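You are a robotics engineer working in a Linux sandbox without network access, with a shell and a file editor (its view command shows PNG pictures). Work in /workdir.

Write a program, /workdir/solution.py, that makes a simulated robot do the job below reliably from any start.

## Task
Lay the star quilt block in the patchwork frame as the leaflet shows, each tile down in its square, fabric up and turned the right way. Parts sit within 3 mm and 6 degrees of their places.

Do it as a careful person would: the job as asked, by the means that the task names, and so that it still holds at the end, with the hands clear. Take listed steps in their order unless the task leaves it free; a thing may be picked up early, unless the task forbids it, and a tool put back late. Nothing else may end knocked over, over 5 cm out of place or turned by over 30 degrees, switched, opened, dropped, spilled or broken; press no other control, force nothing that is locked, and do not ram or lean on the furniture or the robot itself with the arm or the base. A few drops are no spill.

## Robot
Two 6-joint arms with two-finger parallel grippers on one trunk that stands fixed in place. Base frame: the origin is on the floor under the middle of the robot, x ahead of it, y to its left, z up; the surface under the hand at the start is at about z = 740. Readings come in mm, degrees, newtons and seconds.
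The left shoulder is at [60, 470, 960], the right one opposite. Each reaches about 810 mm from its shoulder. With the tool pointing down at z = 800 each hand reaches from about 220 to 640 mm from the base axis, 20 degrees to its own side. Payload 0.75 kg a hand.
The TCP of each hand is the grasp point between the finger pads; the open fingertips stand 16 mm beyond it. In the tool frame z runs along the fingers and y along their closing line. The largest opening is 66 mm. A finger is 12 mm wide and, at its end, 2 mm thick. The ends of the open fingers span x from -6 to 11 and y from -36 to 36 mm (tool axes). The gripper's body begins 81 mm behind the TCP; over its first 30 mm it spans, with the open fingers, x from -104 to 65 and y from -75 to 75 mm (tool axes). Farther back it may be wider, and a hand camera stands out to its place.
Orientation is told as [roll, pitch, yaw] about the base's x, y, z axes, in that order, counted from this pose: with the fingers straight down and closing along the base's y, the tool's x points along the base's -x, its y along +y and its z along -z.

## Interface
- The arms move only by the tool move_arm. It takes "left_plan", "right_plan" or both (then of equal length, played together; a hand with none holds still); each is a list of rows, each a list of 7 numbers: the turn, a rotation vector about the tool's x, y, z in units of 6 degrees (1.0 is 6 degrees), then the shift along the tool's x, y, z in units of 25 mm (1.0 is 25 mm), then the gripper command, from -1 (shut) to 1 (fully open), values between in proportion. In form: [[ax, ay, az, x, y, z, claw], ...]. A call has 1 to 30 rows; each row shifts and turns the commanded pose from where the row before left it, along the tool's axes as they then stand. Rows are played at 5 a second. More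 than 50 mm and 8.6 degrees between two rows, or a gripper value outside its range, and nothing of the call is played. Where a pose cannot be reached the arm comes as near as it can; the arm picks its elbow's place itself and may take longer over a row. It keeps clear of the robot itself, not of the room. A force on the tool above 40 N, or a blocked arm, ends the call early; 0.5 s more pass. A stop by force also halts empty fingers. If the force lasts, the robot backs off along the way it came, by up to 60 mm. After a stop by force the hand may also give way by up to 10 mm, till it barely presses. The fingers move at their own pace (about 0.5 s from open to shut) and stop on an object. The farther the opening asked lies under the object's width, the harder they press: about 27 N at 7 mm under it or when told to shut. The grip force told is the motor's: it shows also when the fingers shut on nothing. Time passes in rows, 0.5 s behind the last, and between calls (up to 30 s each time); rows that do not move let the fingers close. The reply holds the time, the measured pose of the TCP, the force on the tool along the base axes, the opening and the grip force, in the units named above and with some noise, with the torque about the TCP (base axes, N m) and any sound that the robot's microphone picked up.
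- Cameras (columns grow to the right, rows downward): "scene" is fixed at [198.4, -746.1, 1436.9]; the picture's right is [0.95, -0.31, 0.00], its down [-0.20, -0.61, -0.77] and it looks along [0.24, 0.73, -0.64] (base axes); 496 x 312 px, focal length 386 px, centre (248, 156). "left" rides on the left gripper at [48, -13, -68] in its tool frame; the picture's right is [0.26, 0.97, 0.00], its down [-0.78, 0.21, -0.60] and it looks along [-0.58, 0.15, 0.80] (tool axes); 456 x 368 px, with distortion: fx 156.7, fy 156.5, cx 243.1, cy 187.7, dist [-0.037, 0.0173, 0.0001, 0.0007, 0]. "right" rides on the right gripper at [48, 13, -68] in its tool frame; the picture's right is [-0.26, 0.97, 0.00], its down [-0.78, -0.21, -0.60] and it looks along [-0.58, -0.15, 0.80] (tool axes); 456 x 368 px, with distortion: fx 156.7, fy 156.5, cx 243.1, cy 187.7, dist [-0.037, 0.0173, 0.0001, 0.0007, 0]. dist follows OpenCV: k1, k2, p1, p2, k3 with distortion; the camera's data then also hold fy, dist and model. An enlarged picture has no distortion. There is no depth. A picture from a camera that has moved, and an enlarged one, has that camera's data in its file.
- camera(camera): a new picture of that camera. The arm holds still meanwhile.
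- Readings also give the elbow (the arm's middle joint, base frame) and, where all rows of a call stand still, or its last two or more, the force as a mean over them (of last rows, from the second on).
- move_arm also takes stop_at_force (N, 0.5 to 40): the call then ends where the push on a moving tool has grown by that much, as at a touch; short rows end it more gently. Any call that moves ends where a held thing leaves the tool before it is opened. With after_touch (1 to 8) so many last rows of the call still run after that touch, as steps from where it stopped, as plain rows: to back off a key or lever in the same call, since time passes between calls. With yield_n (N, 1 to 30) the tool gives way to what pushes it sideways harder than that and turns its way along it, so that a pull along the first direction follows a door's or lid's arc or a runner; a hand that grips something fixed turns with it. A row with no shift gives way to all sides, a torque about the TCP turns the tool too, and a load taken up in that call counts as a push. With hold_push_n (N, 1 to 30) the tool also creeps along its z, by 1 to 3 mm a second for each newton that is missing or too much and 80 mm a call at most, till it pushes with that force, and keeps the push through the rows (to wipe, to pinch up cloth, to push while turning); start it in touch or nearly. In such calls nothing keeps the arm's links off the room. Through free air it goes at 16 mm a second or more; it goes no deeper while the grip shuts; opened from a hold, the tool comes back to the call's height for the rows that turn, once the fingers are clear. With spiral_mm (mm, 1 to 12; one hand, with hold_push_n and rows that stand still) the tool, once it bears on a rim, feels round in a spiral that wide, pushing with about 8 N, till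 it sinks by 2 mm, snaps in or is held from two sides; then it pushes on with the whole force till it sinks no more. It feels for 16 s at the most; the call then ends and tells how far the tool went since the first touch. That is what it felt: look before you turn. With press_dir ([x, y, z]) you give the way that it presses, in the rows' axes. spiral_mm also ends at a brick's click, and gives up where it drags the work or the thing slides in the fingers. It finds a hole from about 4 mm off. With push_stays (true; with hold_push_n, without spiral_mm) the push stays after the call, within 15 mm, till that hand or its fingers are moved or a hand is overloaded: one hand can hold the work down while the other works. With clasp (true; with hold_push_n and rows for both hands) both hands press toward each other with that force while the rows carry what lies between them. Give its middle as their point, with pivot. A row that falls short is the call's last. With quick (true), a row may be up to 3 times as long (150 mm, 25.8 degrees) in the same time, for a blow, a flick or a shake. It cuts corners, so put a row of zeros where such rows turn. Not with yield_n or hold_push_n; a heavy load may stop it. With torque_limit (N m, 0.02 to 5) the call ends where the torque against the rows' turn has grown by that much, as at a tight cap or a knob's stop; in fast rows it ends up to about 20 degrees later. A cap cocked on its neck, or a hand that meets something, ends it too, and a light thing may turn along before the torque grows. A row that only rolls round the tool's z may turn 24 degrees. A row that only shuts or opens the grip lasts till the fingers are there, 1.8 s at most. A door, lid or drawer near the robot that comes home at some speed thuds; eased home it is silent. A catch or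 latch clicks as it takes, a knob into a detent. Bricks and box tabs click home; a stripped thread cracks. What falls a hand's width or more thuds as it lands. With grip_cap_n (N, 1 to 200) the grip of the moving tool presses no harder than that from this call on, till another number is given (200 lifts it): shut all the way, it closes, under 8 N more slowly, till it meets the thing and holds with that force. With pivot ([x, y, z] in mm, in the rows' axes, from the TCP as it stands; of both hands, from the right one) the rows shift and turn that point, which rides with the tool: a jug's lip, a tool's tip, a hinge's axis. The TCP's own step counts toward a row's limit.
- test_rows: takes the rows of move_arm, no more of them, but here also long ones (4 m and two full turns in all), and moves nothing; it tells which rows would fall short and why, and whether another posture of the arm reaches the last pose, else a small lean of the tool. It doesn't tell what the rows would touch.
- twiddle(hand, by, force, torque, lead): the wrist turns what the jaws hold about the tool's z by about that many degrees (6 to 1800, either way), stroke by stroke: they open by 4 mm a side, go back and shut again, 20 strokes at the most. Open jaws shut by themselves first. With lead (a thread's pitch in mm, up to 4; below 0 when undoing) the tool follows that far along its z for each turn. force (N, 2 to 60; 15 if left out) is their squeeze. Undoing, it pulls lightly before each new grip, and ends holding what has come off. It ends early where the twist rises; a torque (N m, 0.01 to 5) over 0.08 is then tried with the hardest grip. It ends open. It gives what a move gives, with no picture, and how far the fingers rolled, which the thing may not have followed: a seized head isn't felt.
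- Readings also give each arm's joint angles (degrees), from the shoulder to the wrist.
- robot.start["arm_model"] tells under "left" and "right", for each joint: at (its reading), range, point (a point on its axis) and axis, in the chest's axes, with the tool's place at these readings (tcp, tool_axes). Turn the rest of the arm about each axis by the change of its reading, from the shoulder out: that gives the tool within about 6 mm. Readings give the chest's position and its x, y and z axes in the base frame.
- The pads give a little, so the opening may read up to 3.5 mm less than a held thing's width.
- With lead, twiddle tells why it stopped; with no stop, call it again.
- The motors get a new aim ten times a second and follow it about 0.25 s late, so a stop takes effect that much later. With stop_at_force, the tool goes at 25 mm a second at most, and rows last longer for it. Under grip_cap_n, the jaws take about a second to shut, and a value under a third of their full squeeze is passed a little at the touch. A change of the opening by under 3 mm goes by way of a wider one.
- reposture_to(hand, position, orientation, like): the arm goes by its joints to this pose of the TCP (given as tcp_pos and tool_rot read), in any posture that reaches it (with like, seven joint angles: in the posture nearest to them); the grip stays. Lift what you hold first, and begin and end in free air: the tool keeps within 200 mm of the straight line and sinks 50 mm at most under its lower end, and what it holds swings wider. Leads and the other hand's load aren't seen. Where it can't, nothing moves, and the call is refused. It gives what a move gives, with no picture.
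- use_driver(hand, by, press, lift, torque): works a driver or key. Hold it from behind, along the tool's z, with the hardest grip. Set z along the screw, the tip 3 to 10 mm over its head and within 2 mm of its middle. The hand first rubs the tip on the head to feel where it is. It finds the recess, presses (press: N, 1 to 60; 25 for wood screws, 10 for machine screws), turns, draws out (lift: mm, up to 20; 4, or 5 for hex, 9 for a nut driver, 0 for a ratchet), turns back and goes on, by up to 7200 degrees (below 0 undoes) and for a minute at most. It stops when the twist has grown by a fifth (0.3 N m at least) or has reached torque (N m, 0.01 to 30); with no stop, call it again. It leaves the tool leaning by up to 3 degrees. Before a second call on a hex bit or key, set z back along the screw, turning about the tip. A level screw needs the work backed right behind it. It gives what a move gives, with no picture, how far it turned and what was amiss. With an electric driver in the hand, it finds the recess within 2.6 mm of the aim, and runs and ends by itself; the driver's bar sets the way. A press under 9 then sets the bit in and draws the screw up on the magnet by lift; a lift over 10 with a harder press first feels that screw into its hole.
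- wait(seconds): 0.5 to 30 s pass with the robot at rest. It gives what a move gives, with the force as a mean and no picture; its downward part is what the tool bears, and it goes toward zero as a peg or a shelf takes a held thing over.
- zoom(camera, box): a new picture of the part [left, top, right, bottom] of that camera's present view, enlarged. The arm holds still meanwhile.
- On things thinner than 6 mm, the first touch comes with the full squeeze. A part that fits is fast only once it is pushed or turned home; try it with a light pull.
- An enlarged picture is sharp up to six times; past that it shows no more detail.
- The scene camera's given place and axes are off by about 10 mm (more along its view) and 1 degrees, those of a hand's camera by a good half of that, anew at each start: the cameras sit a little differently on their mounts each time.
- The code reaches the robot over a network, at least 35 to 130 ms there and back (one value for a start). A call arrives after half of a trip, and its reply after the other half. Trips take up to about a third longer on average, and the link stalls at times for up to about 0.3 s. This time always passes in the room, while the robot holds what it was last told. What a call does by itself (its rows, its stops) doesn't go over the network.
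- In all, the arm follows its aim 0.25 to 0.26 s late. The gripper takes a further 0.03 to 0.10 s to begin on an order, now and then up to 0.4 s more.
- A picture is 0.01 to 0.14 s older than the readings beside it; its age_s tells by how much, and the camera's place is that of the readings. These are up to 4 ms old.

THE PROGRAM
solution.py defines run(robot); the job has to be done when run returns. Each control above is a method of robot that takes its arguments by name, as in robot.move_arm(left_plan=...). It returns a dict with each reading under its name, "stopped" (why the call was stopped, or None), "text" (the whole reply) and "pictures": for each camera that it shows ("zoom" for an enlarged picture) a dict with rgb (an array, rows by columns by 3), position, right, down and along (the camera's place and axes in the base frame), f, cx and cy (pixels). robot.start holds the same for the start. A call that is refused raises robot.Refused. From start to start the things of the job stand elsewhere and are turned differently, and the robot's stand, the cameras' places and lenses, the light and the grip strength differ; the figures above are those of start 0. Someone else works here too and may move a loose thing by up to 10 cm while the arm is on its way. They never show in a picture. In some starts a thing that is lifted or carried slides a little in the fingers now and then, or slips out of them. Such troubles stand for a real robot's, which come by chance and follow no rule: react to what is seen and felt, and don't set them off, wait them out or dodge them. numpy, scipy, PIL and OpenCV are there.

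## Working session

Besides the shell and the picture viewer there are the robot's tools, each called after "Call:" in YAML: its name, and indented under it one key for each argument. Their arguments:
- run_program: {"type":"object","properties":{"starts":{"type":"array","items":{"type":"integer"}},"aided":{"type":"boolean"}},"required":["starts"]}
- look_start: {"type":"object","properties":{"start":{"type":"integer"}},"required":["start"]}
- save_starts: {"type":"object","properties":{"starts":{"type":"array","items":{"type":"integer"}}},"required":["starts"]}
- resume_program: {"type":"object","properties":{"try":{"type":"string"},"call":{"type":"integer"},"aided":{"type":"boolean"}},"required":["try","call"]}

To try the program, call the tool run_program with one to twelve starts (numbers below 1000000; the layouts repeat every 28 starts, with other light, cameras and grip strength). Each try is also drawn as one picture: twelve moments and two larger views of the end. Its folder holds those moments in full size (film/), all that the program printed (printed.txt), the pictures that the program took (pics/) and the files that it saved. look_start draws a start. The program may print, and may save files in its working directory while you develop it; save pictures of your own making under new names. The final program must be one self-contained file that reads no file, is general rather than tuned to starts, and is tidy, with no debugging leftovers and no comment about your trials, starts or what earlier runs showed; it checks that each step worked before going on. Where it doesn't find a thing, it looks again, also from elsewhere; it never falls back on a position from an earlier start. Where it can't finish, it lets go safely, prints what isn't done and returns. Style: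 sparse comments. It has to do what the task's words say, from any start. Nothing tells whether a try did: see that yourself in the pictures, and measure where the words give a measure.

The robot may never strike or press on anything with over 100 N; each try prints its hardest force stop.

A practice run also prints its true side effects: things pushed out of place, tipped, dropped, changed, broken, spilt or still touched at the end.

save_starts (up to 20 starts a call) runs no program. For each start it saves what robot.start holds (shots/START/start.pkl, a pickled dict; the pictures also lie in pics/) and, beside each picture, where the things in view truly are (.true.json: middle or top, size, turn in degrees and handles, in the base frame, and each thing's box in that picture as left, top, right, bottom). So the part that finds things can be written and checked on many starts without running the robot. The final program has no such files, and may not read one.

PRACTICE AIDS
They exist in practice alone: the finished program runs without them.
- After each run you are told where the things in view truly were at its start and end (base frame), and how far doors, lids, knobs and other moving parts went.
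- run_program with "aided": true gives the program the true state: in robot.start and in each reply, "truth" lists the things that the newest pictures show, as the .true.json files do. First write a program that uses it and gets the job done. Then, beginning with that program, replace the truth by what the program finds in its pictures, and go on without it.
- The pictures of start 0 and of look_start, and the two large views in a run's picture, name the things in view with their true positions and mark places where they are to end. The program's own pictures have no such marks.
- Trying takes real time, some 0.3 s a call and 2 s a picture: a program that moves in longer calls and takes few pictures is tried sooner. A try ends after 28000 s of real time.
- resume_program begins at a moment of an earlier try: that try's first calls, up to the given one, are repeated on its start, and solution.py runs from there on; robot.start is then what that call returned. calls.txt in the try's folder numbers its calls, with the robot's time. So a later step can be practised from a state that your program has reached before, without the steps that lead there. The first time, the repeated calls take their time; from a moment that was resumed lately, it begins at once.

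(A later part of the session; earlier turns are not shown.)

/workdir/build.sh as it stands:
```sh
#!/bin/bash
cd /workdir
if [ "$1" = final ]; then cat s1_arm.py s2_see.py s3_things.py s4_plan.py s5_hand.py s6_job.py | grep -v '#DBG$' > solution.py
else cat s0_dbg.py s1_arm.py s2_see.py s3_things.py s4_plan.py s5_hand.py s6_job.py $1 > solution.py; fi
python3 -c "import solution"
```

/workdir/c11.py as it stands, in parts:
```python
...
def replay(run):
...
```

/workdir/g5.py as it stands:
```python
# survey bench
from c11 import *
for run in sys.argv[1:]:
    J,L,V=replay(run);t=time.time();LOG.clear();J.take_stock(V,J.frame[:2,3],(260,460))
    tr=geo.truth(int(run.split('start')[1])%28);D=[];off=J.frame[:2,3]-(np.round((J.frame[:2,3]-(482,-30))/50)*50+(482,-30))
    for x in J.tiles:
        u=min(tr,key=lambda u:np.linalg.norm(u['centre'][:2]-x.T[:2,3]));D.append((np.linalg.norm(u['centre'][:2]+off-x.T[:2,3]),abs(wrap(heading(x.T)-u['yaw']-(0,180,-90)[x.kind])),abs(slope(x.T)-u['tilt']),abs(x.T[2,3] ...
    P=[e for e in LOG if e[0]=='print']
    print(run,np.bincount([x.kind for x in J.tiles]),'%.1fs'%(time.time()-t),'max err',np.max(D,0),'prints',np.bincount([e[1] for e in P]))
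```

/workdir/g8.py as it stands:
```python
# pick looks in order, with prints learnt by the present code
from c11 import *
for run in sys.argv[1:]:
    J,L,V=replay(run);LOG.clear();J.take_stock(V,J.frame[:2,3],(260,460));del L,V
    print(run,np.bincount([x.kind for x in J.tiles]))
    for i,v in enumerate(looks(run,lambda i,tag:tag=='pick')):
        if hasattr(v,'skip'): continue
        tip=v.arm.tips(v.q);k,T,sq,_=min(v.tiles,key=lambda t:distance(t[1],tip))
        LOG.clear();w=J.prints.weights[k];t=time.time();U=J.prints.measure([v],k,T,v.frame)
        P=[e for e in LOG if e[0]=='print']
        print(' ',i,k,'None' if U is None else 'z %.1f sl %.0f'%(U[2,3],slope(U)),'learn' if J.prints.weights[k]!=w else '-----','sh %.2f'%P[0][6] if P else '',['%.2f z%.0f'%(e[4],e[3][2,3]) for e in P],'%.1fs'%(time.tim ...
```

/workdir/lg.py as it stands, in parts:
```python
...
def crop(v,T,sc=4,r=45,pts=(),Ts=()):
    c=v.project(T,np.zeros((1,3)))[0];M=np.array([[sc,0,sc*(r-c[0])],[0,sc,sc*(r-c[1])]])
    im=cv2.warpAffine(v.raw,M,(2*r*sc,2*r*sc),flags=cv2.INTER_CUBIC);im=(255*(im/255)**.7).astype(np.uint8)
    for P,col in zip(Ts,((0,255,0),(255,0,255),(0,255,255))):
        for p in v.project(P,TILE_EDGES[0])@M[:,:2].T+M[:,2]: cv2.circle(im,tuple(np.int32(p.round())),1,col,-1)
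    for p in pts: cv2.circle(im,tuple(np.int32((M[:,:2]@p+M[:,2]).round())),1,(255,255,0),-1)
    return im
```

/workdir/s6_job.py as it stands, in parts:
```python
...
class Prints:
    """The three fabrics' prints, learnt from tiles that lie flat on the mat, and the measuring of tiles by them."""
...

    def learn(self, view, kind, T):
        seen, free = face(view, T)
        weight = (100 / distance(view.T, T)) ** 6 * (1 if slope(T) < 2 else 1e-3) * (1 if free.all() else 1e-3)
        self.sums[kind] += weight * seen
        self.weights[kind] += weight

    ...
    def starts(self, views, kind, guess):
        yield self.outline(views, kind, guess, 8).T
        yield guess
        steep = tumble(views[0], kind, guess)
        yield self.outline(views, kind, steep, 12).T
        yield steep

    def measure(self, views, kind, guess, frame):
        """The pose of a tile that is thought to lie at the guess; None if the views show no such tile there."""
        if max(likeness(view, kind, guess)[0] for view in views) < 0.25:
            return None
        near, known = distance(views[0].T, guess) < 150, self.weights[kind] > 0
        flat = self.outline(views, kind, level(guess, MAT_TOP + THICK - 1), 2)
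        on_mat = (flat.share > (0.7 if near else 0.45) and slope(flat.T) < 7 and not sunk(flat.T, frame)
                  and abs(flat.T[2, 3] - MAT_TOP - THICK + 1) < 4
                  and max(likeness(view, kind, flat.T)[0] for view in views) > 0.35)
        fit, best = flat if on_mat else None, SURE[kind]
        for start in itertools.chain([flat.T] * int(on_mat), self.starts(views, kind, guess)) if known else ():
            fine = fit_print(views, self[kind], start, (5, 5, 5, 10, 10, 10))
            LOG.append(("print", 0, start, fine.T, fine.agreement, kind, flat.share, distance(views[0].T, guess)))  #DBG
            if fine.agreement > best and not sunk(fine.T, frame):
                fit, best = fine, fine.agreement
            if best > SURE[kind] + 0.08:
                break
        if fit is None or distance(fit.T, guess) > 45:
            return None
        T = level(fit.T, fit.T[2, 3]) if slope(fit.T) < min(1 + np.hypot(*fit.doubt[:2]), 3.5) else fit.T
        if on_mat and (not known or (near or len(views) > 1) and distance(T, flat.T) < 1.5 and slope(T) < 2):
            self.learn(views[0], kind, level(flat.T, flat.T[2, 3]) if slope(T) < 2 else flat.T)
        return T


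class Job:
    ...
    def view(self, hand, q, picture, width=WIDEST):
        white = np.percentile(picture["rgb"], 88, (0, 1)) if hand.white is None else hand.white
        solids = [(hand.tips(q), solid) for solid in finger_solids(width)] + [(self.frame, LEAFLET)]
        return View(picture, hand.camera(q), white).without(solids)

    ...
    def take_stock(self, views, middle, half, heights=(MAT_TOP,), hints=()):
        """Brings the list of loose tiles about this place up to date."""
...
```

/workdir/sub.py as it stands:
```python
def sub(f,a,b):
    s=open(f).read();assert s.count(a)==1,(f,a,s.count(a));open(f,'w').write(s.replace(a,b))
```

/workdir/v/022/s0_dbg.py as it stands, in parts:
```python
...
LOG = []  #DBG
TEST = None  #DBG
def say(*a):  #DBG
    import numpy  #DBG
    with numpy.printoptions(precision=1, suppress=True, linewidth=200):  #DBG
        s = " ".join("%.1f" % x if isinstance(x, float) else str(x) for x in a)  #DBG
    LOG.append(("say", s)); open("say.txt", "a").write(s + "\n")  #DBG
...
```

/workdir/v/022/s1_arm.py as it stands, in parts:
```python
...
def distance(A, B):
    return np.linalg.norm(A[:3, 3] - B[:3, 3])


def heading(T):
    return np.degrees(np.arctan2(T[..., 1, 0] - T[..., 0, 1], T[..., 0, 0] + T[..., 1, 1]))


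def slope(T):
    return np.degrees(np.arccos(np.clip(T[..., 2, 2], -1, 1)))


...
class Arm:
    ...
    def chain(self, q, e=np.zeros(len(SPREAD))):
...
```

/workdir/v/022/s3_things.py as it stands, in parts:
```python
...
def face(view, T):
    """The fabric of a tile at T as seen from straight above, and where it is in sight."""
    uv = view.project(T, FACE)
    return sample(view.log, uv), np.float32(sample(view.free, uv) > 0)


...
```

View /workdir/v/f1.png

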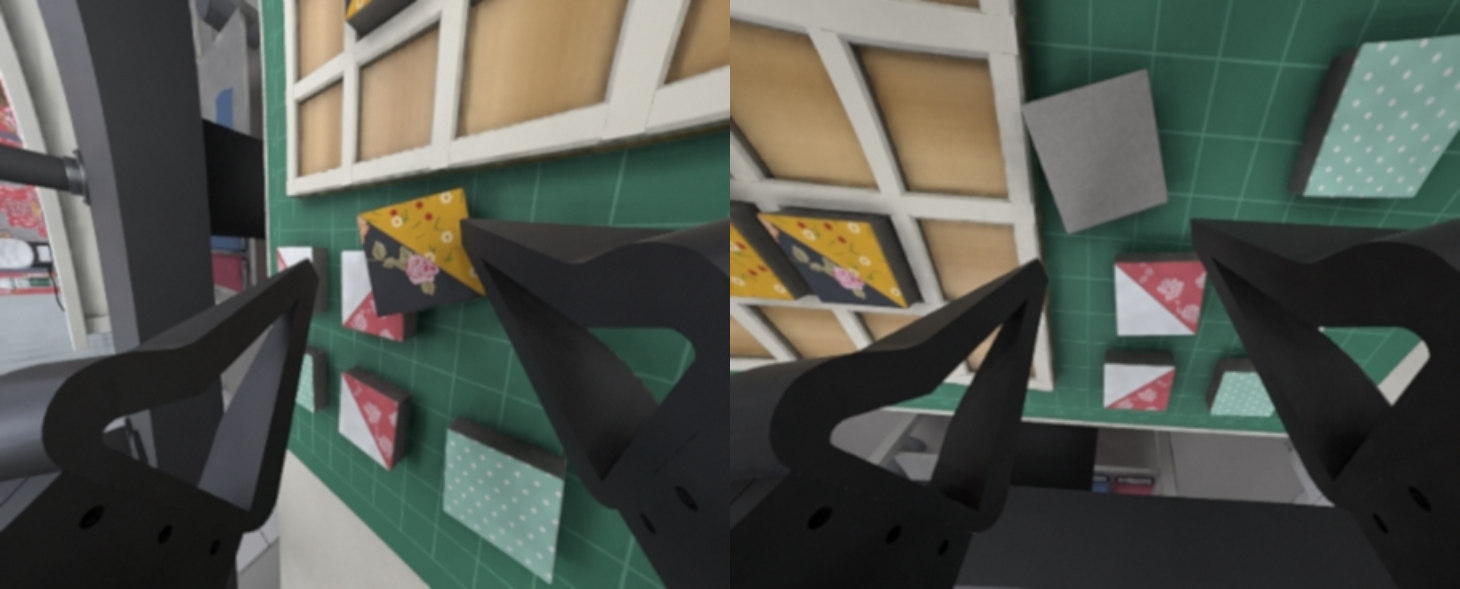

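```bash
cd /workdir && cat > h4.py <<'E'
from c11 import *
ims=[]
old=Prints.learn
def learn(self,view,kind,T):
    old(self,view,kind,T)
    if kind==2:
        s,f=face(view,T);print(T[:3,3],'%.0f %.1f d%.0f'%(heading(T),slope(T),distance(view.T,T)),f.mean());view.raw=np.uint8(view.rgb)
        ims.append(np.vstack([cv2.resize(np.clip(np.exp(s)-20,0,255).astype(np.uint8),(200,200)),cv2.resize(crop(view,T,5,30,Ts=[T]),(200,200))]))
Prints.learn=learn
for r in ('022_start82','022_start58'):
    J,L,V=replay(r);LOG.clear();J.take_stock(V,J.frame[:2,3],(260,460))
cv2.imwrite('v/f1.png',np.hstack(ims)[...,::-1])
E
OMP_NUM_THREADS=1 timeout 200 python3 h4.py
```

```text
[410.26 286.8  757.07] -4 0.0 d219 0.96088886
[ 506.26 -279.49  757.42] 72 0.0 d245 1.0
[562.96 160.79 756.49] 2 0.0 d250 1.0
[402.12 243.42 756.48] -2 0.0 d228 0.9799111
```

View /workdir/v/f1.png

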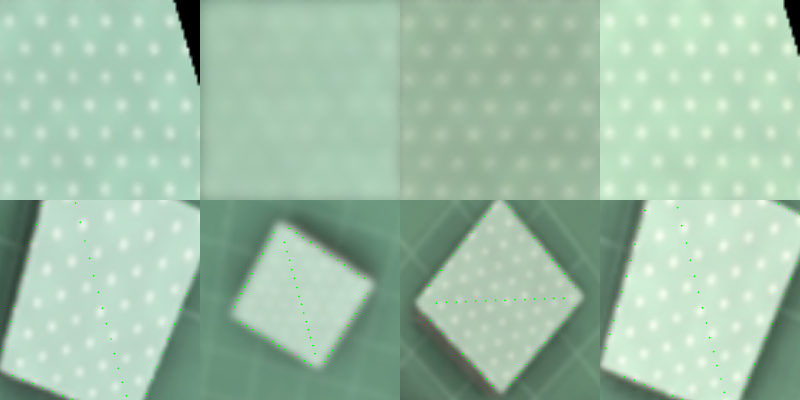

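```bash
cd /workdir && python3 - <<'E'
from sub import sub
f='s6_job.py'
sub(f,'''    def learn(self, view, kind, T):
        seen, free = face(view, T)
''','''    def learn(self, views, kind, T):
        view = max(views, key=lambda v: face(v, T)[1].all())
        seen, free = face(view, T)
        seen[free == 0] = np.median(seen, (0, 1))
''')
sub(f,'self.learn(views[0], kind,','self.learn(views, kind,')
sub(f,'''        for start in itertools.chain([flat.T] * int(on_mat), self.starts(views, kind, guess)) if known else ():
''','''        others = () if on_mat and flat.share > 0.7 else self.starts(views, kind, guess)
        for start in itertools.chain([flat.T] * int(on_mat), others) if known else ():
''')
E
./build.sh; export OMP_NUM_THREADS=1; timeout 570 python3 g5.py 022_start58 022_start60 022_start73 022_start75 022_start80 022_start82 020_start45 020_start51 020_start36 020_start37 020_start42 020_start47 020_start49 020_start53 021_start70; timeout 100 python3 g8.py 022_start60 | head -40
```

```text
022_start58 [4 8 3] 5.5s max err [3.06 1.4  0.48 2.26] prints [19]
022_start60 [4 8 4] 5.5s max err [4.76 1.57 0.   1.23] prints [17]
022_start73 [4 8 4] 5.5s max err [3.88 0.65 1.94 1.75] prints [13]
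022_start75 [4 8 4] 4.9s max err [3.   0.99 0.   0.86] prints [17]
022_start80 [4 8 4] 3.5s max err [7.01 1.49 2.03 1.41] prints [13]
022_start82 [4 8 4] 4.9s max err [10.96 91.11  0.    3.76] prints [17]
020_start45 [4 8 4] 4.7s max err [2.06 1.31 2.21 0.67] prints [17]
020_start51 [4 8 4] 5.1s max err [6.8  1.24 0.   2.35] prints [17]
020_start36 [4 8 4] 4.4s max err [5.77 1.51 0.   1.4 ] prints [13]
020_start37 [4 8 4] 5.3s max err [3.96 0.73 0.   3.08] prints [17]
020_start42 [4 8 4] 4.9s max err [5.37 0.86 0.   1.48] prints [13]
020_start47 [4 8 4] 3.6s max err [2.79 1.11 2.31 1.22] prints [13]
020_start49 [4 8 4] 5.2s max err [2.8  0.48 0.   1.85] prints [21]
020_start53 [4 8 4] 5.5s max err [5.48 1.86 1.31 2.79] prints [21]
021_start70 [4 8 4] 4.6s max err [3.09 0.79 0.   1.53] prints [17]
022_start60 [4 8 4]
  0 0 z 756.6 sl 0 ----- sh 0.69 ['0.96 z757'] 0.0s
  5 0 z 756.8 sl 0 ----- sh 0.69 ['0.96 z757'] 0.0s
  7 0 z 770.3 sl 0 ----- sh 0.24 ['0.96 z770'] 0.0s
  12 0 z 756.8 sl 0 ----- sh 0.55 ['0.98 z757'] 0.0s
  18 0 z 757.2 sl 0 ----- sh 0.60 ['0.98 z757'] 0.0s
  20 0 z 774.9 sl 16 ----- sh 0.28 ['0.97 z775'] 0.0s
  25 1 z 757.3 sl 0 learn sh 0.84 ['0.99 z757'] 0.0s
  30 1 z 756.9 sl 0 learn sh 0.77 ['0.98 z757'] 0.0s
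  32 1 z 757.4 sl 0 learn sh 0.87 ['0.99 z757'] 0.0s
  37 1 z 757.1 sl 0 learn sh 0.71 ['0.99 z757'] 0.0s
  42 1 z 757.6 sl 0 learn sh 0.76 ['0.99 z758'] 0.0s
  44 1 z 756.8 sl 0 learn sh 0.87 ['0.99 z757'] 0.0s
  49 1 z 756.2 sl 0 ----- sh 0.85 ['0.98 z756'] 0.1s
  54 1 z 757.1 sl 0 ----- sh 0.69 ['0.99 z757'] 0.1s
  56 1 z 770.0 sl 0 ----- sh 0.56 ['0.99 z770'] 0.1s
  62 1 z 757.5 sl 0 learn sh 0.85 ['0.99 z758'] 0.0s
  67 1 z 756.7 sl 0 ----- sh 0.69 ['0.99 z757'] 0.1s
  69 1 z 767.7 sl 8 ----- sh 0.34 ['0.99 z768'] 0.1s
  74 2 z 757.3 sl 0 learn sh 0.92 ['0.90 z757'] 0.1s
  79 2 z 757.3 sl 0 learn sh 0.96 ['0.91 z757'] 0.1s
  81 2 z 757.6 sl 0 learn sh 0.90 ['0.87 z758'] 0.1s
  86 2 z 757.3 sl 0 learn sh 0.94 ['0.81 z757'] 0.1s
  91 2 z 756.8 sl 0 learn sh 0.98 ['0.85 z757'] 0.1s
  93 2 z 775.5 sl 19 ----- sh 0.52 ['0.95 z776'] 0.1s
  127 0 z 765.2 sl 0 ----- sh 0.63 ['0.95 z765'] 0.1s
  172 0 z 765.2 sl 0 ----- sh 0.85 ['0.96 z765'] 0.1s
  177 0 z 764.7 sl 0 ----- sh 0.48 ['0.96 z765'] 0.1s
```

```bash
cd /workdir && ./build.sh && mkdir -p v/023 && cp s[0-6]_*.py v/023/
```

```text
(no output)
```

Call:
run_program:
  starts: [115,117,118,122,123,124,125,127,128,130,132,134]

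```text
start 115: the program ran to its end; ended at 989 s after 546 calls; force stops 0; side effects: none; picture: runs/023_start115/film.png
truly, at the start (base frame, mm): yellow and black patch tile middle [525.0, 210.0, 750.0], turned -180.0 degrees; red and white patch tile middle [330.0, -153.0, 750.0], turned 87.0 degrees; red and white patch tile middle [414.0, -259.0, 750.0], turned 66.0 degrees; green dotted patch tile middle [326.0, -261.0, 750.0], turned 138.0 degrees; yellow and black patch tile middle [445.0, 210.0, 750.0], turned -90.0 degrees; red and white patch tile middle [412.0, -158.0, 750.0], turned 127.0 degrees; red and white patch tile middle [518.0, 336.0, 750.0], turned 133.0 degrees; green dotted patch tile middle [445.0, 292.0, 750.0], turned 88.0 degrees; yellow and black patch tile middle [607.0, -157.0, 750.0], turned 167.0 degrees; red and white patch tile middle [364.0, 362.0, 750.0], turned 164.0 degrees; red and white patch tile middle [614.0, -260.0, 750.0], turned 140.0 degrees; green dotted patch tile middle [605.0, 210.0, 750.0], turned 92.0 degrees; yellow and black patch tile middle [525.0, -170.0, 750.0], turned 177.0 degrees; red and white patch tile middle [632.0, 362.0, 750.0], turned 131.0 degrees; red and white patch tile middle [365.0, 210.0, 750.0], turned 87.0 degrees; green dotted patch tile middle [511.0, -275.0, 750.0], turned -104.0 degrees
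truly, at the end (base frame, mm): yellow and black patch tile middle [516.0, 50.0, 758.0], turned 90.0 degrees; red and white patch tile middle [454.0, -72.0, 758.0], turned -90.0 degrees; red and white patch tile middle [393.0, -11.0, 758.0], turned 90.0 degrees; green dotted patch tile middle [577.0, -73.0, 758.0], turned -90.0 degrees; yellow and black patch tile middle [516.0, -11.0, 758.0], turned 0.0 degrees; red and white patch tile middle [577.0, -12.0, 758.0], turned 0.0 degrees; red and white patch tile middle [394.0, 51.0, 758.0], turned 180.0 degrees; green dotted patch tile middle [577.0, 111.0, 758.0], turned 0.0 degrees; yellow and black patch tile middle [454.0, 50.0, 758.0], turned -180.0 degrees; red and white patch tile middle [578.0, 50.0, 758.0], turned -90.0 degrees; red and white patch tile middle [516.0, -72.0, 758.0], turned -180.0 degrees; green dotted patch tile middle [394.0, 112.0, 758.0], turned 90.0 degrees; yellow and black patch tile middle [455.0, -11.0, 758.0], turned -90.0 degrees; red and white patch tile middle [455.0, 112.0, 758.0], turned 0.0 degrees; red and white patch tile middle [516.0, 112.0, 758.0], turned 90.0 degrees; green dotted patch tile middle [393.0, -72.0, 758.0], turned 180.0 degrees

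start 117: the program ran to its end; ended at 867 s after 452 calls; force stops 0; side effects: none; picture: runs/023_start117/film.png
truly, at the start (base frame, mm): yellow and black patch tile middle [525.0, 260.0, 750.0], turned -180.0 degrees; red and white patch tile middle [326.0, -143.0, 750.0], turned 77.0 degrees; red and white patch tile middle [443.0, -261.0, 750.0], turned -110.0 degrees; green dotted patch tile middle [333.0, -218.0, 750.0], turned 52.0 degrees; yellow and black patch tile middle [436.0, 269.0, 750.0], turned -56.0 degrees; red and white patch tile middle [440.0, -168.0, 750.0], turned 57.0 degrees; red and white patch tile middle [525.0, 375.0, 750.0], turned 41.0 degrees; green dotted patch tile middle [437.0, 368.0, 750.0], turned -17.0 degrees; yellow and black patch tile middle [615.0, -128.0, 750.0], turned -113.0 degrees; red and white patch tile middle [322.0, 335.0, 750.0], turned -162.0 degrees; red and white patch tile middle [671.0, -206.0, 750.0], turned -35.0 degrees; green dotted patch tile middle [628.0, 247.0, 750.0], turned -59.0 degrees; yellow and black patch tile middle [525.0, -120.0, 750.0], turned 177.0 degrees; red and white patch tile middle [634.0, 365.0, 750.0], turned -33.0 degrees; red and white patch tile middle [365.0, 260.0, 750.0], turned 87.0 degrees; green dotted patch tile middle [555.0, -280.0, 750.0], turned -81.0 degrees
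truly, at the end (base frame, mm): yellow and black patch tile middle [513.0, 100.0, 758.0], turned 90.0 degrees; red and white patch tile middle [390.0, 101.0, 758.0], turned 180.0 degrees; red and white patch tile middle [390.0, 39.0, 758.0], turned 90.0 degrees; green dotted patch tile middle [573.0, -22.0, 758.0], turned -90.0 degrees; yellow and black patch tile middle [451.0, 101.0, 758.0], turned 180.0 degrees; red and white patch tile middle [512.0, -22.0, 758.0], turned -180.0 degrees; red and white patch tile middle [512.0, 162.0, 758.0], turned 90.0 degrees; green dotted patch tile middle [573.0, 162.0, 758.0], turned 0.0 degrees; yellow and black patch tile middle [513.0, 40.0, 758.0], turned 0.0 degrees; red and white patch tile middle [573.0, 39.0, 758.0], turned 0.0 degrees; red and white patch tile middle [452.0, -22.0, 758.0], turned -90.0 degrees; green dotted patch tile middle [390.0, 162.0, 758.0], turned 90.0 degrees; yellow and black patch tile middle [451.0, 39.0, 758.0], turned -91.0 degrees; red and white patch tile middle [573.0, 100.0, 758.0], turned -90.0 degrees; red and white patch tile middle [451.0, 162.0, 758.0], turned 0.0 degrees; green dotted patch tile middle [390.0, -22.0, 758.0], turned 180.0 degrees

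start 118: the program ran to its end; ended at 966 s after 517 calls; force stops 0; side effects: none; picture: runs/023_start118/film.png
truly, at the start (base frame, mm): yellow and black patch tile middle [525.0, 160.0, 750.0], turned -180.0 degrees; red and white patch tile middle [340.0, -245.0, 750.0], turned 0.0 degrees; red and white patch tile middle [426.0, -307.0, 750.0], turned -73.0 degrees; green dotted patch tile middle [317.0, -323.0, 750.0], turned 80.0 degrees; yellow and black patch tile middle [445.0, 160.0, 750.0], turned -90.0 degrees; red and white patch tile middle [445.0, -220.0, 750.0], turned 93.0 degrees; red and white patch tile middle [542.0, 304.0, 750.0], turned 178.0 degrees; green dotted patch tile middle [439.0, 296.0, 750.0], turned -117.0 degrees; yellow and black patch tile middle [605.0, -220.0, 750.0], turned 0.0 degrees; red and white patch tile middle [336.0, 294.0, 750.0], turned 178.0 degrees; red and white patch tile middle [618.0, -361.0, 750.0], turned 161.0 degrees; green dotted patch tile middle [629.0, 161.0, 750.0], turned 40.0 degrees; yellow and black patch tile middle [525.0, -220.0, 750.0], turned 177.0 degrees; red and white patch tile middle [639.0, 249.0, 750.0], turned 153.0 degrees; red and white patch tile middle [339.0, 166.0, 750.0], turned -129.0 degrees; green dotted patch tile middle [516.0, -342.0, 750.0], turned -114.0 degrees
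truly, at the end (base frame, mm): yellow and black patch tile middle [450.0, 0.0, 758.0], turned 180.0 degrees; red and white patch tile middle [574.0, 0.0, 758.0], turned -90.0 degrees; red and white patch tile middle [573.0, -62.0, 758.0], turned 0.0 degrees; green dotted patch tile middle [573.0, -122.0, 758.0], turned -90.0 degrees; yellow and black patch tile middle [511.0, 0.0, 758.0], turned 90.0 degrees; red and white patch tile middle [511.0, -122.0, 758.0], turned 180.0 degrees; red and white patch tile middle [451.0, 62.0, 758.0], turned -1.0 degrees; green dotted patch tile middle [574.0, 61.0, 758.0], turned 0.0 degrees; yellow and black patch tile middle [512.0, -61.0, 758.0], turned 0.0 degrees; red and white patch tile middle [390.0, 1.0, 758.0], turned 179.0 degrees; red and white patch tile middle [450.0, -123.0, 758.0], turned -90.0 degrees; green dotted patch tile middle [390.0, 62.0, 758.0], turned 90.0 degrees; yellow and black patch tile middle [451.0, -61.0, 758.0], turned -90.0 degrees; red and white patch tile middle [512.0, 61.0, 758.0], turned 90.0 degrees; red and white patch tile middle [389.0, -60.0, 758.0], turned 90.0 degrees; green dotted patch tile middle [390.0, -122.0, 758.0], turned 180.0 degrees

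start 122: the program ran to its end; ended at 859 s after 445 calls; force stops 0; side effects: none; picture: runs/023_start122/film.png
truly, at the start (base frame, mm): yellow and black patch tile middle [525.0, 260.0, 750.0], turned -180.0 degrees; red and white patch tile middle [321.0, -118.0, 750.0], turned -141.0 degrees; red and white patch tile middle [469.0, -288.0, 750.0], turned 16.0 degrees; green dotted patch tile middle [320.0, -219.0, 750.0], turned 85.0 degrees; yellow and black patch tile middle [445.0, 260.0, 750.0], turned -90.0 degrees; red and white patch tile middle [436.0, -167.0, 750.0], turned 112.0 degrees; red and white patch tile middle [535.0, 350.0, 750.0], turned 30.0 degrees; green dotted patch tile middle [445.0, 342.0, 750.0], turned 88.0 degrees; yellow and black patch tile middle [605.0, -120.0, 750.0], turned 0.0 degrees; red and white patch tile middle [331.0, 351.0, 750.0], turned -124.0 degrees; red and white patch tile middle [676.0, -221.0, 750.0], turned -59.0 degrees; green dotted patch tile middle [634.0, 247.0, 750.0], turned 72.0 degrees; yellow and black patch tile middle [523.0, -135.0, 750.0], turned 165.0 degrees; red and white patch tile middle [626.0, 331.0, 750.0], turned -103.0 degrees; red and white patch tile middle [315.0, 238.0, 750.0], turned -170.0 degrees; green dotted patch tile middle [558.0, -277.0, 750.0], turned 36.0 degrees
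truly, at the end (base frame, mm): yellow and black patch tile middle [512.0, 100.0, 758.0], turned 90.0 degrees; red and white patch tile middle [573.0, 101.0, 758.0], turned -90.0 degrees; red and white patch tile middle [512.0, -22.0, 758.0], turned 180.0 degrees; yellow and black patch tile middle [452.0, 101.0, 758.0], turned 180.0 degrees; red and white patch tile middle [390.0, 39.0, 758.0], turned 90.0 degrees; red and white patch tile middle [512.0, 162.0, 758.0], turned 90.0 degrees; green dotted patch tile middle [390.0, 162.0, 758.0], turned 90.0 degrees; yellow and black patch tile middle [512.0, 39.0, 758.0], turned 1.0 degrees; red and white patch tile middle [574.0, 39.0, 758.0], turned 0.0 degrees; red and white patch tile middle [452.0, -22.0, 758.0], turned -90.0 degrees; green dotted patch tile middle [574.0, 162.0, 758.0], turned 0.0 degrees; yellow and black patch tile middle [451.0, 39.0, 758.0], turned -90.0 degrees; red and white patch tile middle [390.0, 101.0, 758.0], turned -180.0 degrees; red and white patch tile middle [451.0, 162.0, 758.0], turned -1.0 degrees; green dotted patch tile middle [390.0, -21.0, 758.0], turned -180.0 degrees; red fabric middle [664.0, -473.0, 761.0], its own corners [[726.0, -525.0, 754.0], [672.0, -379.0, 743.0], [664.0, -515.0, 785.0], [642.0, -632.0, 741.0]], 20% lying open

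start 123: the program ran to its end; ended at 882 s after 469 calls; force stops 0; side effects: none; picture: runs/023_start123/film.png
truly, at the start (base frame, mm): yellow and black patch tile middle [525.0, 160.0, 750.0], turned -180.0 degrees; red and white patch tile middle [345.0, -230.0, 750.0], turned 60.0 degrees; red and white patch tile middle [432.0, -344.0, 750.0], turned -67.0 degrees; green dotted patch tile middle [343.0, -336.0, 750.0], turned -101.0 degrees; yellow and black patch tile middle [445.0, 160.0, 750.0], turned -90.0 degrees; red and white patch tile middle [445.0, -220.0, 750.0], turned 93.0 degrees; red and white patch tile middle [521.0, 319.0, 750.0], turned 32.0 degrees; green dotted patch tile middle [445.0, 242.0, 750.0], turned 88.0 degrees; yellow and black patch tile middle [642.0, -203.0, 750.0], turned 92.0 degrees; red and white patch tile middle [363.0, 268.0, 750.0], turned -110.0 degrees; red and white patch tile middle [681.0, -288.0, 749.0], turned 170.0 degrees; green dotted patch tile middle [605.0, 160.0, 750.0], turned 92.0 degrees; yellow and black patch tile middle [566.0, -242.0, 750.0], turned 107.0 degrees; red and white patch tile middle [690.0, 242.0, 749.0], turned -44.0 degrees; red and white patch tile middle [365.0, 160.0, 750.0], turned 87.0 degrees; green dotted patch tile middle [509.0, -321.0, 750.0], turned -26.0 degrees
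truly, at the end (base frame, mm): yellow and black patch tile middle [451.0, 0.0, 758.0], turned 180.0 degrees; red and white patch tile middle [512.0, -123.0, 758.0], turned 180.0 degrees; red and white patch tile middle [573.0, -62.0, 758.0], turned 0.0 degrees; green dotted patch tile middle [390.0, -123.0, 758.0], turned 180.0 degrees; yellow and black patch tile middle [451.0, -61.0, 758.0], turned -90.0 degrees; red and white patch tile middle [451.0, -122.0, 758.0], turned -90.0 degrees; red and white patch tile middle [390.0, 0.0, 758.0], turned 180.0 degrees; green dotted patch tile middle [574.0, 61.0, 758.0], turned 0.0 degrees; yellow and black patch tile middle [513.0, 0.0, 758.0], turned 90.0 degrees; red and white patch tile middle [512.0, 61.0, 758.0], turned 90.0 degrees; red and white patch tile middle [389.0, -62.0, 758.0], turned 90.0 degrees; green dotted patch tile middle [390.0, 61.0, 758.0], turned 90.0 degrees; yellow and black patch tile middle [512.0, -61.0, 758.0], turned 0.0 degrees; red and white patch tile middle [451.0, 61.0, 758.0], turned 0.0 degrees; red and white patch tile middle [574.0, 0.0, 758.0], turned -90.0 degrees; green dotted patch tile middle [573.0, -123.0, 758.0], turned -90.0 degrees

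start 124: the program ran to its end; ended at 906 s after 489 calls; force stops 0; side effects: none; picture: runs/023_start124/film.png
truly, at the start (base frame, mm): yellow and black patch tile middle [525.0, 160.0, 750.0], turned -180.0 degrees; red and white patch tile middle [317.0, -222.0, 750.0], turned -114.0 degrees; red and white patch tile middle [445.0, -302.0, 750.0], turned 177.0 degrees; green dotted patch tile middle [365.0, -302.0, 750.0], turned 2.0 degrees; yellow and black patch tile middle [459.0, 139.0, 750.0], turned 9.0 degrees; red and white patch tile middle [445.0, -220.0, 750.0], turned 93.0 degrees; red and white patch tile middle [546.0, 334.0, 750.0], turned -122.0 degrees; green dotted patch tile middle [495.0, 240.0, 750.0], turned -17.0 degrees; yellow and black patch tile middle [605.0, -220.0, 750.0], turned 0.0 degrees; red and white patch tile middle [366.0, 266.0, 750.0], turned -121.0 degrees; red and white patch tile middle [647.0, -316.0, 750.0], turned 84.0 degrees; green dotted patch tile middle [605.0, 160.0, 750.0], turned 92.0 degrees; yellow and black patch tile middle [529.0, -234.0, 750.0], turned 15.0 degrees; red and white patch tile middle [680.0, 230.0, 750.0], turned -75.0 degrees; red and white patch tile middle [381.0, 144.0, 750.0], turned -8.0 degrees; green dotted patch tile middle [525.0, -302.0, 750.0], turned 3.0 degrees
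truly, at the end (base frame, mm): yellow and black patch tile middle [512.0, 2.0, 758.0], turned 90.0 degrees; red and white patch tile middle [388.0, -59.0, 758.0], turned 90.0 degrees; green dotted patch tile middle [572.0, -121.0, 758.0], turned -90.0 degrees; yellow and black patch tile middle [451.0, 1.0, 758.0], turned 180.0 degrees; red and white patch tile middle [450.0, -121.0, 758.0], turned -90.0 degrees; red and white patch tile middle [512.0, 63.0, 758.0], turned 90.0 degrees; green dotted patch tile middle [390.0, 63.0, 758.0], turned 90.0 degrees; yellow and black patch tile middle [512.0, -60.0, 758.0], turned 0.0 degrees; red and white patch tile middle [389.0, 3.0, 758.0], turned 180.0 degrees; red and white patch tile middle [573.0, -60.0, 758.0], turned -1.0 degrees; green dotted patch tile middle [573.0, 63.0, 758.0], turned 0.0 degrees; yellow and black patch tile middle [450.0, -60.0, 758.0], turned -91.0 degrees; red and white patch tile middle [450.0, 63.0, 758.0], turned 0.0 degrees; red and white patch tile middle [573.0, 1.0, 758.0], turned -90.0 degrees; green dotted patch tile middle [389.0, -120.0, 758.0], turned 179.0 degrees; red fabric middle [664.0, -573.0, 761.0], its own corners [[726.0, -625.0, 754.0], [672.0, -479.0, 743.0], [664.0, -615.0, 785.0], [642.0, -732.0, 741.0]], 20% lying open

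start 125: the program ran to its end; ended at 1158 s after 582 calls; force stops 0; side effects: none; picture: runs/023_start125/film.png
truly, at the start (base frame, mm): yellow and black patch tile middle [525.0, 160.0, 750.0], turned -180.0 degrees; red and white patch tile middle [365.0, -220.0, 750.0], turned 1.0 degrees; red and white patch tile middle [445.0, -302.0, 750.0], turned 177.0 degrees; green dotted patch tile middle [365.0, -302.0, 750.0], turned 2.0 degrees; yellow and black patch tile middle [445.0, 160.0, 750.0], turned -90.0 degrees; red and white patch tile middle [441.0, -234.0, 750.0], turned 9.0 degrees; red and white patch tile middle [541.0, 290.0, 750.0], turned -174.0 degrees; green dotted patch tile middle [401.0, 330.0, 750.0], turned -32.0 degrees; yellow and black patch tile middle [602.0, -236.0, 750.0], turned -88.0 degrees; red and white patch tile middle [339.0, 236.0, 750.0], turned 178.0 degrees; red and white patch tile middle [605.0, -302.0, 750.0], turned 178.0 degrees; green dotted patch tile middle [588.0, 165.0, 750.0], turned 84.0 degrees; yellow and black patch tile middle [527.0, -204.0, 750.0], turned -71.0 degrees; red and white patch tile middle [650.0, 265.0, 750.0], turned 7.0 degrees; red and white patch tile middle [365.0, 160.0, 750.0], turned 87.0 degrees; green dotted patch tile middle [525.0, -302.0, 750.0], turned 3.0 degrees
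truly, at the end (base frame, mm): yellow and black patch tile middle [450.0, 2.0, 758.0], turned -179.0 degrees; red and white patch tile middle [573.0, 2.0, 758.0], turned -90.0 degrees; red and white patch tile middle [573.0, -59.0, 758.0], turned 0.0 degrees; green dotted patch tile middle [390.0, -121.0, 758.0], turned -180.0 degrees; yellow and black patch tile middle [511.0, 2.0, 758.0], turned 91.0 degrees; red and white patch tile middle [451.0, -121.0, 758.0], turned -90.0 degrees; red and white patch tile middle [511.0, 63.0, 758.0], turned 90.0 degrees; green dotted patch tile middle [572.0, 63.0, 758.0], turned 0.0 degrees; yellow and black patch tile middle [451.0, -59.0, 758.0], turned -90.0 degrees; red and white patch tile middle [450.0, 63.0, 758.0], turned 0.0 degrees; red and white patch tile middle [512.0, -121.0, 758.0], turned -179.0 degrees; green dotted patch tile middle [388.0, 62.0, 758.0], turned 90.0 degrees; yellow and black patch tile middle [512.0, -60.0, 758.0], turned 0.0 degrees; red and white patch tile middle [390.0, -61.0, 758.0], turned 90.0 degrees; red and white patch tile middle [389.0, 1.0, 758.0], turned -180.0 degrees; green dotted patch tile middle [574.0, -121.0, 758.0], turned -90.0 degrees

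start 127: the program ran to its end; ended at 963 s after 515 calls; force stops 0; side effects: none; picture: runs/023_start127/film.png
truly, at the start (base frame, mm): yellow and black patch tile middle [538.0, 155.0, 750.0], turned 147.0 degrees; red and white patch tile middle [341.0, -209.0, 750.0], turned -110.0 degrees; red and white patch tile middle [445.0, -302.0, 750.0], turned 177.0 degrees; green dotted patch tile middle [358.0, -321.0, 750.0], turned -124.0 degrees; yellow and black patch tile middle [449.0, 147.0, 750.0], turned -127.0 degrees; red and white patch tile middle [445.0, -220.0, 750.0], turned 93.0 degrees; red and white patch tile middle [559.0, 248.0, 750.0], turned 116.0 degrees; green dotted patch tile middle [442.0, 226.0, 750.0], turned -161.0 degrees; yellow and black patch tile middle [598.0, -238.0, 750.0], turned 121.0 degrees; red and white patch tile middle [415.0, 328.0, 750.0], turned 5.0 degrees; red and white patch tile middle [644.0, -323.0, 750.0], turned 47.0 degrees; green dotted patch tile middle [628.0, 148.0, 750.0], turned -67.0 degrees; yellow and black patch tile middle [525.0, -220.0, 750.0], turned 177.0 degrees; red and white patch tile middle [657.0, 313.0, 750.0], turned 48.0 degrees; red and white patch tile middle [365.0, 160.0, 750.0], turned 87.0 degrees; green dotted patch tile middle [525.0, -302.0, 750.0], turned 3.0 degrees
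truly, at the end (base frame, mm): yellow and black patch tile middle [451.0, 1.0, 758.0], turned 180.0 degrees; red and white patch tile middle [451.0, -120.0, 758.0], turned -90.0 degrees; red and white patch tile middle [512.0, -121.0, 758.0], turned -180.0 degrees; green dotted patch tile middle [389.0, -121.0, 758.0], turned 179.0 degrees; yellow and black patch tile middle [513.0, 1.0, 758.0], turned 90.0 degrees; red and white patch tile middle [390.0, -59.0, 758.0], turned 90.0 degrees; red and white patch tile middle [389.0, 1.0, 758.0], turned 180.0 degrees; green dotted patch tile middle [390.0, 62.0, 758.0], turned 90.0 degrees; yellow and black patch tile middle [450.0, -60.0, 758.0], turned -90.0 degrees; red and white patch tile middle [512.0, 62.0, 758.0], turned 90.0 degrees; red and white patch tile middle [573.0, -60.0, 758.0], turned 0.0 degrees; green dotted patch tile middle [573.0, 63.0, 758.0], turned 0.0 degrees; yellow and black patch tile middle [512.0, -60.0, 758.0], turned 0.0 degrees; red and white patch tile middle [451.0, 63.0, 758.0], turned 0.0 degrees; red and white patch tile middle [573.0, 1.0, 758.0], turned -90.0 degrees; green dotted patch tile middle [573.0, -121.0, 758.0], turned -90.0 degrees

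start 128: the program ran to its end; ended at 961 s after 521 calls; force stops 0; side effects: none; picture: runs/023_start128/film.png
truly, at the start (base frame, mm): yellow and black patch tile middle [525.0, 260.0, 750.0], turned -180.0 degrees; red and white patch tile middle [328.0, -107.0, 750.0], turned -145.0 degrees; red and white patch tile middle [445.0, -202.0, 750.0], turned 177.0 degrees; green dotted patch tile middle [365.0, -202.0, 750.0], turned 2.0 degrees; yellow and black patch tile middle [445.0, 260.0, 750.0], turned -90.0 degrees; red and white patch tile middle [445.0, -120.0, 750.0], turned 93.0 degrees; red and white patch tile middle [522.0, 399.0, 750.0], turned -130.0 degrees; green dotted patch tile middle [445.0, 342.0, 750.0], turned 88.0 degrees; yellow and black patch tile middle [630.0, -102.0, 750.0], turned 2.0 degrees; red and white patch tile middle [343.0, 366.0, 750.0], turned 73.0 degrees; red and white patch tile middle [633.0, -232.0, 750.0], turned 81.0 degrees; green dotted patch tile middle [615.0, 277.0, 750.0], turned -143.0 degrees; yellow and black patch tile middle [525.0, -120.0, 750.0], turned 177.0 degrees; red and white patch tile middle [680.0, 400.0, 750.0], turned -6.0 degrees; red and white patch tile middle [365.0, 260.0, 750.0], turned 87.0 degrees; green dotted patch tile middle [567.0, -211.0, 750.0], turned -1.0 degrees
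truly, at the end (base frame, mm): yellow and black patch tile middle [513.0, 99.0, 758.0], turned 90.0 degrees; red and white patch tile middle [574.0, 99.0, 758.0], turned -90.0 degrees; red and white patch tile middle [451.0, -23.0, 758.0], turned -90.0 degrees; green dotted patch tile middle [574.0, -22.0, 758.0], turned -90.0 degrees; yellow and black patch tile middle [451.0, 39.0, 758.0], turned -90.0 degrees; red and white patch tile middle [512.0, -23.0, 758.0], turned 180.0 degrees; red and white patch tile middle [390.0, 100.0, 758.0], turned -180.0 degrees; green dotted patch tile middle [574.0, 160.0, 758.0], turned 0.0 degrees; yellow and black patch tile middle [513.0, 39.0, 758.0], turned 0.0 degrees; red and white patch tile middle [573.0, 38.0, 758.0], turned 0.0 degrees; red and white patch tile middle [391.0, 39.0, 758.0], turned 90.0 degrees; green dotted patch tile middle [390.0, 160.0, 758.0], turned 90.0 degrees; yellow and black patch tile middle [451.0, 99.0, 758.0], turned 180.0 degrees; red and white patch tile middle [451.0, 161.0, 758.0], turned 0.0 degrees; red and white patch tile middle [513.0, 160.0, 758.0], turned 90.0 degrees; green dotted patch tile middle [390.0, -23.0, 758.0], turned -180.0 degrees

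start 130: the program ran to its end; ended at 882 s after 487 calls; force stops 0; side effects: none; picture: runs/023_start130/film.png
truly, at the start (base frame, mm): yellow and black patch tile middle [525.0, 160.0, 750.0], turned -180.0 degrees; red and white patch tile middle [339.0, -240.0, 750.0], turned -33.0 degrees; red and white patch tile middle [459.0, -323.0, 750.0], turned 90.0 degrees; green dotted patch tile middle [365.0, -332.0, 750.0], turned 38.0 degrees; yellow and black patch tile middle [445.0, 160.0, 750.0], turned -90.0 degrees; red and white patch tile middle [445.0, -220.0, 750.0], turned 93.0 degrees; red and white patch tile middle [562.0, 235.0, 750.0], turned 151.0 degrees; green dotted patch tile middle [445.0, 242.0, 750.0], turned 88.0 degrees; yellow and black patch tile middle [625.0, -226.0, 750.0], turned -157.0 degrees; red and white patch tile middle [401.0, 313.0, 750.0], turned -115.0 degrees; red and white patch tile middle [599.0, -351.0, 750.0], turned 172.0 degrees; green dotted patch tile middle [605.0, 160.0, 750.0], turned 92.0 degrees; yellow and black patch tile middle [532.0, -231.0, 750.0], turned 32.0 degrees; red and white patch tile middle [614.0, 308.0, 750.0], turned 93.0 degrees; red and white patch tile middle [358.0, 176.0, 750.0], turned 146.0 degrees; green dotted patch tile middle [525.0, -302.0, 750.0], turned 3.0 degrees
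truly, at the end (base frame, mm): yellow and black patch tile middle [452.0, 2.0, 758.0], turned -180.0 degrees; red and white patch tile middle [574.0, -60.0, 758.0], turned 1.0 degrees; red and white patch tile middle [451.0, -121.0, 758.0], turned -90.0 degrees; green dotted patch tile middle [574.0, -121.0, 758.0], turned -89.0 degrees; yellow and black patch tile middle [513.0, 1.0, 758.0], turned 90.0 degrees; red and white patch tile middle [390.0, -60.0, 758.0], turned 90.0 degrees; red and white patch tile middle [451.0, 63.0, 758.0], turned 0.0 degrees; green dotted patch tile middle [574.0, 62.0, 758.0], turned 0.0 degrees; yellow and black patch tile middle [451.0, -60.0, 758.0], turned -90.0 degrees; red and white patch tile middle [390.0, 1.0, 758.0], turned -180.0 degrees; red and white patch tile middle [513.0, -121.0, 758.0], turned -180.0 degrees; green dotted patch tile middle [390.0, 63.0, 758.0], turned 90.0 degrees; yellow and black patch tile middle [513.0, -60.0, 758.0], turned 0.0 degrees; red and white patch tile middle [513.0, 63.0, 758.0], turned 90.0 degrees; red and white patch tile middle [574.0, 1.0, 758.0], turned -90.0 degrees; green dotted patch tile middle [390.0, -122.0, 758.0], turned -180.0 degrees

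start 132: the program ran to its end; ended at 949 s after 497 calls; force stops 0; side effects: none; picture: runs/023_start132/film.png
truly, at the start (base frame, mm): yellow and black patch tile middle [475.0, 160.0, 750.0], turned -180.0 degrees; red and white patch tile middle [294.0, -200.0, 750.0], turned 166.0 degrees; red and white patch tile middle [402.0, -330.0, 750.0], turned 40.0 degrees; green dotted patch tile middle [315.0, -302.0, 750.0], turned 2.0 degrees; yellow and black patch tile middle [395.0, 160.0, 750.0], turned -90.0 degrees; red and white patch tile middle [386.0, -199.0, 750.0], turned -82.0 degrees; red and white patch tile middle [475.0, 242.0, 750.0], turned -176.0 degrees; green dotted patch tile middle [404.0, 269.0, 750.0], turned 84.0 degrees; yellow and black patch tile middle [555.0, -220.0, 750.0], turned 0.0 degrees; red and white patch tile middle [303.0, 255.0, 750.0], turned 75.0 degrees; red and white patch tile middle [615.0, -332.0, 750.0], turned -43.0 degrees; green dotted patch tile middle [573.0, 170.0, 750.0], turned -32.0 degrees; yellow and black patch tile middle [471.0, -234.0, 750.0], turned 71.0 degrees; red and white patch tile middle [593.0, 284.0, 750.0], turned -160.0 degrees; red and white patch tile middle [313.0, 143.0, 750.0], turned -1.0 degrees; green dotted patch tile middle [475.0, -302.0, 750.0], turned 3.0 degrees
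truly, at the end (base frame, mm): yellow and black patch tile middle [401.0, 1.0, 758.0], turned 180.0 degrees; red and white patch tile middle [340.0, -60.0, 758.0], turned 90.0 degrees; red and white patch tile middle [463.0, -122.0, 758.0], turned -180.0 degrees; green dotted patch tile middle [340.0, -121.0, 758.0], turned 180.0 degrees; yellow and black patch tile middle [463.0, 1.0, 758.0], turned 90.0 degrees; red and white patch tile middle [402.0, -121.0, 758.0], turned -90.0 degrees; red and white patch tile middle [462.0, 62.0, 758.0], turned 90.0 degrees; green dotted patch tile middle [340.0, 62.0, 758.0], turned 89.0 degrees; yellow and black patch tile middle [463.0, -61.0, 758.0], turned 0.0 degrees; red and white patch tile middle [341.0, 1.0, 758.0], turned 180.0 degrees; red and white patch tile middle [524.0, -61.0, 758.0], turned 0.0 degrees; green dotted patch tile middle [524.0, 62.0, 758.0], turned 0.0 degrees; yellow and black patch tile middle [402.0, -61.0, 758.0], turned -90.0 degrees; red and white patch tile middle [401.0, 62.0, 758.0], turned -1.0 degrees; red and white patch tile middle [524.0, 1.0, 758.0], turned -90.0 degrees; green dotted patch tile middle [524.0, -121.0, 758.0], turned -90.0 degrees

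start 134: the program ran to its end; ended at 917 s after 469 calls; force stops 0; side effects: none; picture: runs/023_start134/film.png
truly, at the start (base frame, mm): yellow and black patch tile middle [519.0, 187.0, 750.0], turned -79.0 degrees; red and white patch tile middle [325.0, -222.0, 750.0], turned -46.0 degrees; red and white patch tile middle [445.0, -302.0, 750.0], turned 177.0 degrees; green dotted patch tile middle [365.0, -302.0, 750.0], turned 2.0 degrees; yellow and black patch tile middle [445.0, 160.0, 750.0], turned -90.0 degrees; red and white patch tile middle [445.0, -220.0, 750.0], turned 93.0 degrees; red and white patch tile middle [561.0, 285.0, 750.0], turned -21.0 degrees; green dotted patch tile middle [470.0, 287.0, 750.0], turned 109.0 degrees; yellow and black patch tile middle [639.0, -201.0, 750.0], turned -90.0 degrees; red and white patch tile middle [361.0, 297.0, 750.0], turned 135.0 degrees; red and white patch tile middle [625.0, -315.0, 750.0], turned -109.0 degrees; green dotted patch tile middle [634.0, 177.0, 750.0], turned 105.0 degrees; yellow and black patch tile middle [520.0, -200.0, 750.0], turned 175.0 degrees; red and white patch tile middle [664.0, 268.0, 750.0], turned 94.0 degrees; red and white patch tile middle [317.0, 176.0, 750.0], turned 86.0 degrees; green dotted patch tile middle [536.0, -345.0, 750.0], turned -117.0 degrees
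truly, at the end (base frame, mm): yellow and black patch tile middle [451.0, 1.0, 758.0], turned -180.0 degrees; red and white patch tile middle [574.0, -61.0, 758.0], turned 0.0 degrees; red and white patch tile middle [513.0, -122.0, 758.0], turned -180.0 degrees; green dotted patch tile middle [390.0, -121.0, 758.0], turned -180.0 degrees; yellow and black patch tile middle [513.0, 0.0, 758.0], turned 90.0 degrees; red and white patch tile middle [451.0, -122.0, 758.0], turned -90.0 degrees; red and white patch tile middle [574.0, 0.0, 758.0], turned -90.0 degrees; green dotted patch tile middle [390.0, 62.0, 758.0], turned 90.0 degrees; yellow and black patch tile middle [512.0, -60.0, 758.0], turned 0.0 degrees; red and white patch tile middle [390.0, 1.0, 758.0], turned 180.0 degrees; red and white patch tile middle [390.0, -61.0, 758.0], turned 90.0 degrees; green dotted patch tile middle [574.0, 62.0, 758.0], turned 0.0 degrees; yellow and black patch tile middle [452.0, -61.0, 758.0], turned -89.0 degrees; red and white patch tile middle [452.0, 61.0, 758.0], turned 0.0 degrees; red and white patch tile middle [513.0, 62.0, 758.0], turned 90.0 degrees; green dotted patch tile middle [574.0, -122.0, 758.0], turned -90.0 degrees
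```

```bash
cd /workdir; ls runs/023_start122 runs/023_start122/film; cat > stat.sh <<'E'
for r in runs/$1_*; do echo $r $(grep -c "^pick" $r/say.txt) picks $(grep -c "False$" $r/say.txt) failed $(grep -c "^TEST" $r/say.txt) drops $(grep -c "^STOP" $r/say.txt) stops $(grep -c "slid" $r/say.txt) slid $(grep -c "^gone" $r/say.txt) gone $(grep -c "put back" $r/say.txt) putback $(grep -c "NOT SEATED" $r/say.txt) notseated $(grep -c "NOT SEEN" $r/say.txt) notseen $(grep -c "frame not" $r/say.txt) noframe $(grep -c "^push" $r/say.txt) push $(grep "^tiles" $r/say.txt); done
E
bash stat.sh 023; tail -17 runs/023_start122/say.txt | grep "seat 3"; tail -17 runs/023_start124/say.txt | grep "seat 7"
```

```text
runs/023_start122:
calls.txt
film
film.png
log.pkl
pics
printed.txt
say.txt
solution.py

runs/023_start122/film:
00_0s.png
01_32s.png
02_72s.png
03_104s.png
04_159s.png
05_201s.png
06_286s.png
07_362s.png
08_504s.png
09_625s.png
10_814s.png
11_859s.png
runs/023_start115 17 picks 1 failed 0 drops 0 stops 0 slid 1 gone 0 putback 1 notseated 0 notseen 0 noframe 1 push tiles [4 8 4]
runs/023_start117 16 picks 0 failed 0 drops 0 stops 0 slid 0 gone 0 putback 0 notseated 0 notseen 0 noframe 0 push tiles [4 8 4]
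runs/023_start118 17 picks 1 failed 0 drops 0 stops 2 slid 1 gone 0 putback 0 notseated 0 notseen 0 noframe 0 push tiles [4 8 4]
runs/023_start122 16 picks 0 failed 0 drops 0 stops 2 slid 0 gone 0 putback 0 notseated 0 notseen 0 noframe 0 push tiles [4 8 4]
runs/023_start123 16 picks 0 failed 0 drops 0 stops 0 slid 0 gone 0 putback 0 notseated 0 notseen 0 noframe 0 push tiles [4 8 4]
runs/023_start124 16 picks 0 failed 0 drops 0 stops 0 slid 0 gone 0 putback 0 notseated 0 notseen 0 noframe 0 push tiles [4 8 4]
runs/023_start125 20 picks 0 failed 0 drops 0 stops 1 slid 0 gone 3 putback 0 notseated 0 notseen 0 noframe 0 push tiles [4 8 4]
runs/023_start127 17 picks 1 failed 0 drops 0 stops 0 slid 1 gone 0 putback 1 notseated 0 notseen 0 noframe 1 push tiles [4 7 4]
runs/023_start128 17 picks 1 failed 0 drops 0 stops 0 slid 1 gone 0 putback 1 notseated 0 notseen 0 noframe 1 push tiles [4 8 4]
runs/023_start130 16 picks 0 failed 0 drops 0 stops 0 slid 0 gone 0 putback 0 notseated 0 notseen 0 noframe 0 push tiles [4 8 4]
runs/023_start132 16 picks 0 failed 0 drops 0 stops 0 slid 0 gone 0 putback 0 notseated 0 notseen 2 noframe 0 push tiles [4 8 4]
runs/023_start134 18 picks 1 failed 0 drops 0 stops 0 slid 1 gone 1 putback 0 notseated 0 notseen 2 noframe 0 push tiles [4 8 4]
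  seat 3 [-0.  -0.7  0.1  0.1 -0.4 -0. ] up 0.3 0.98 2 turn 0.0
  seat 7 [-0.2  0.3  0.4  0.1  0.1 -0.6] up -0.4 1.00 1 turn 0.0
```

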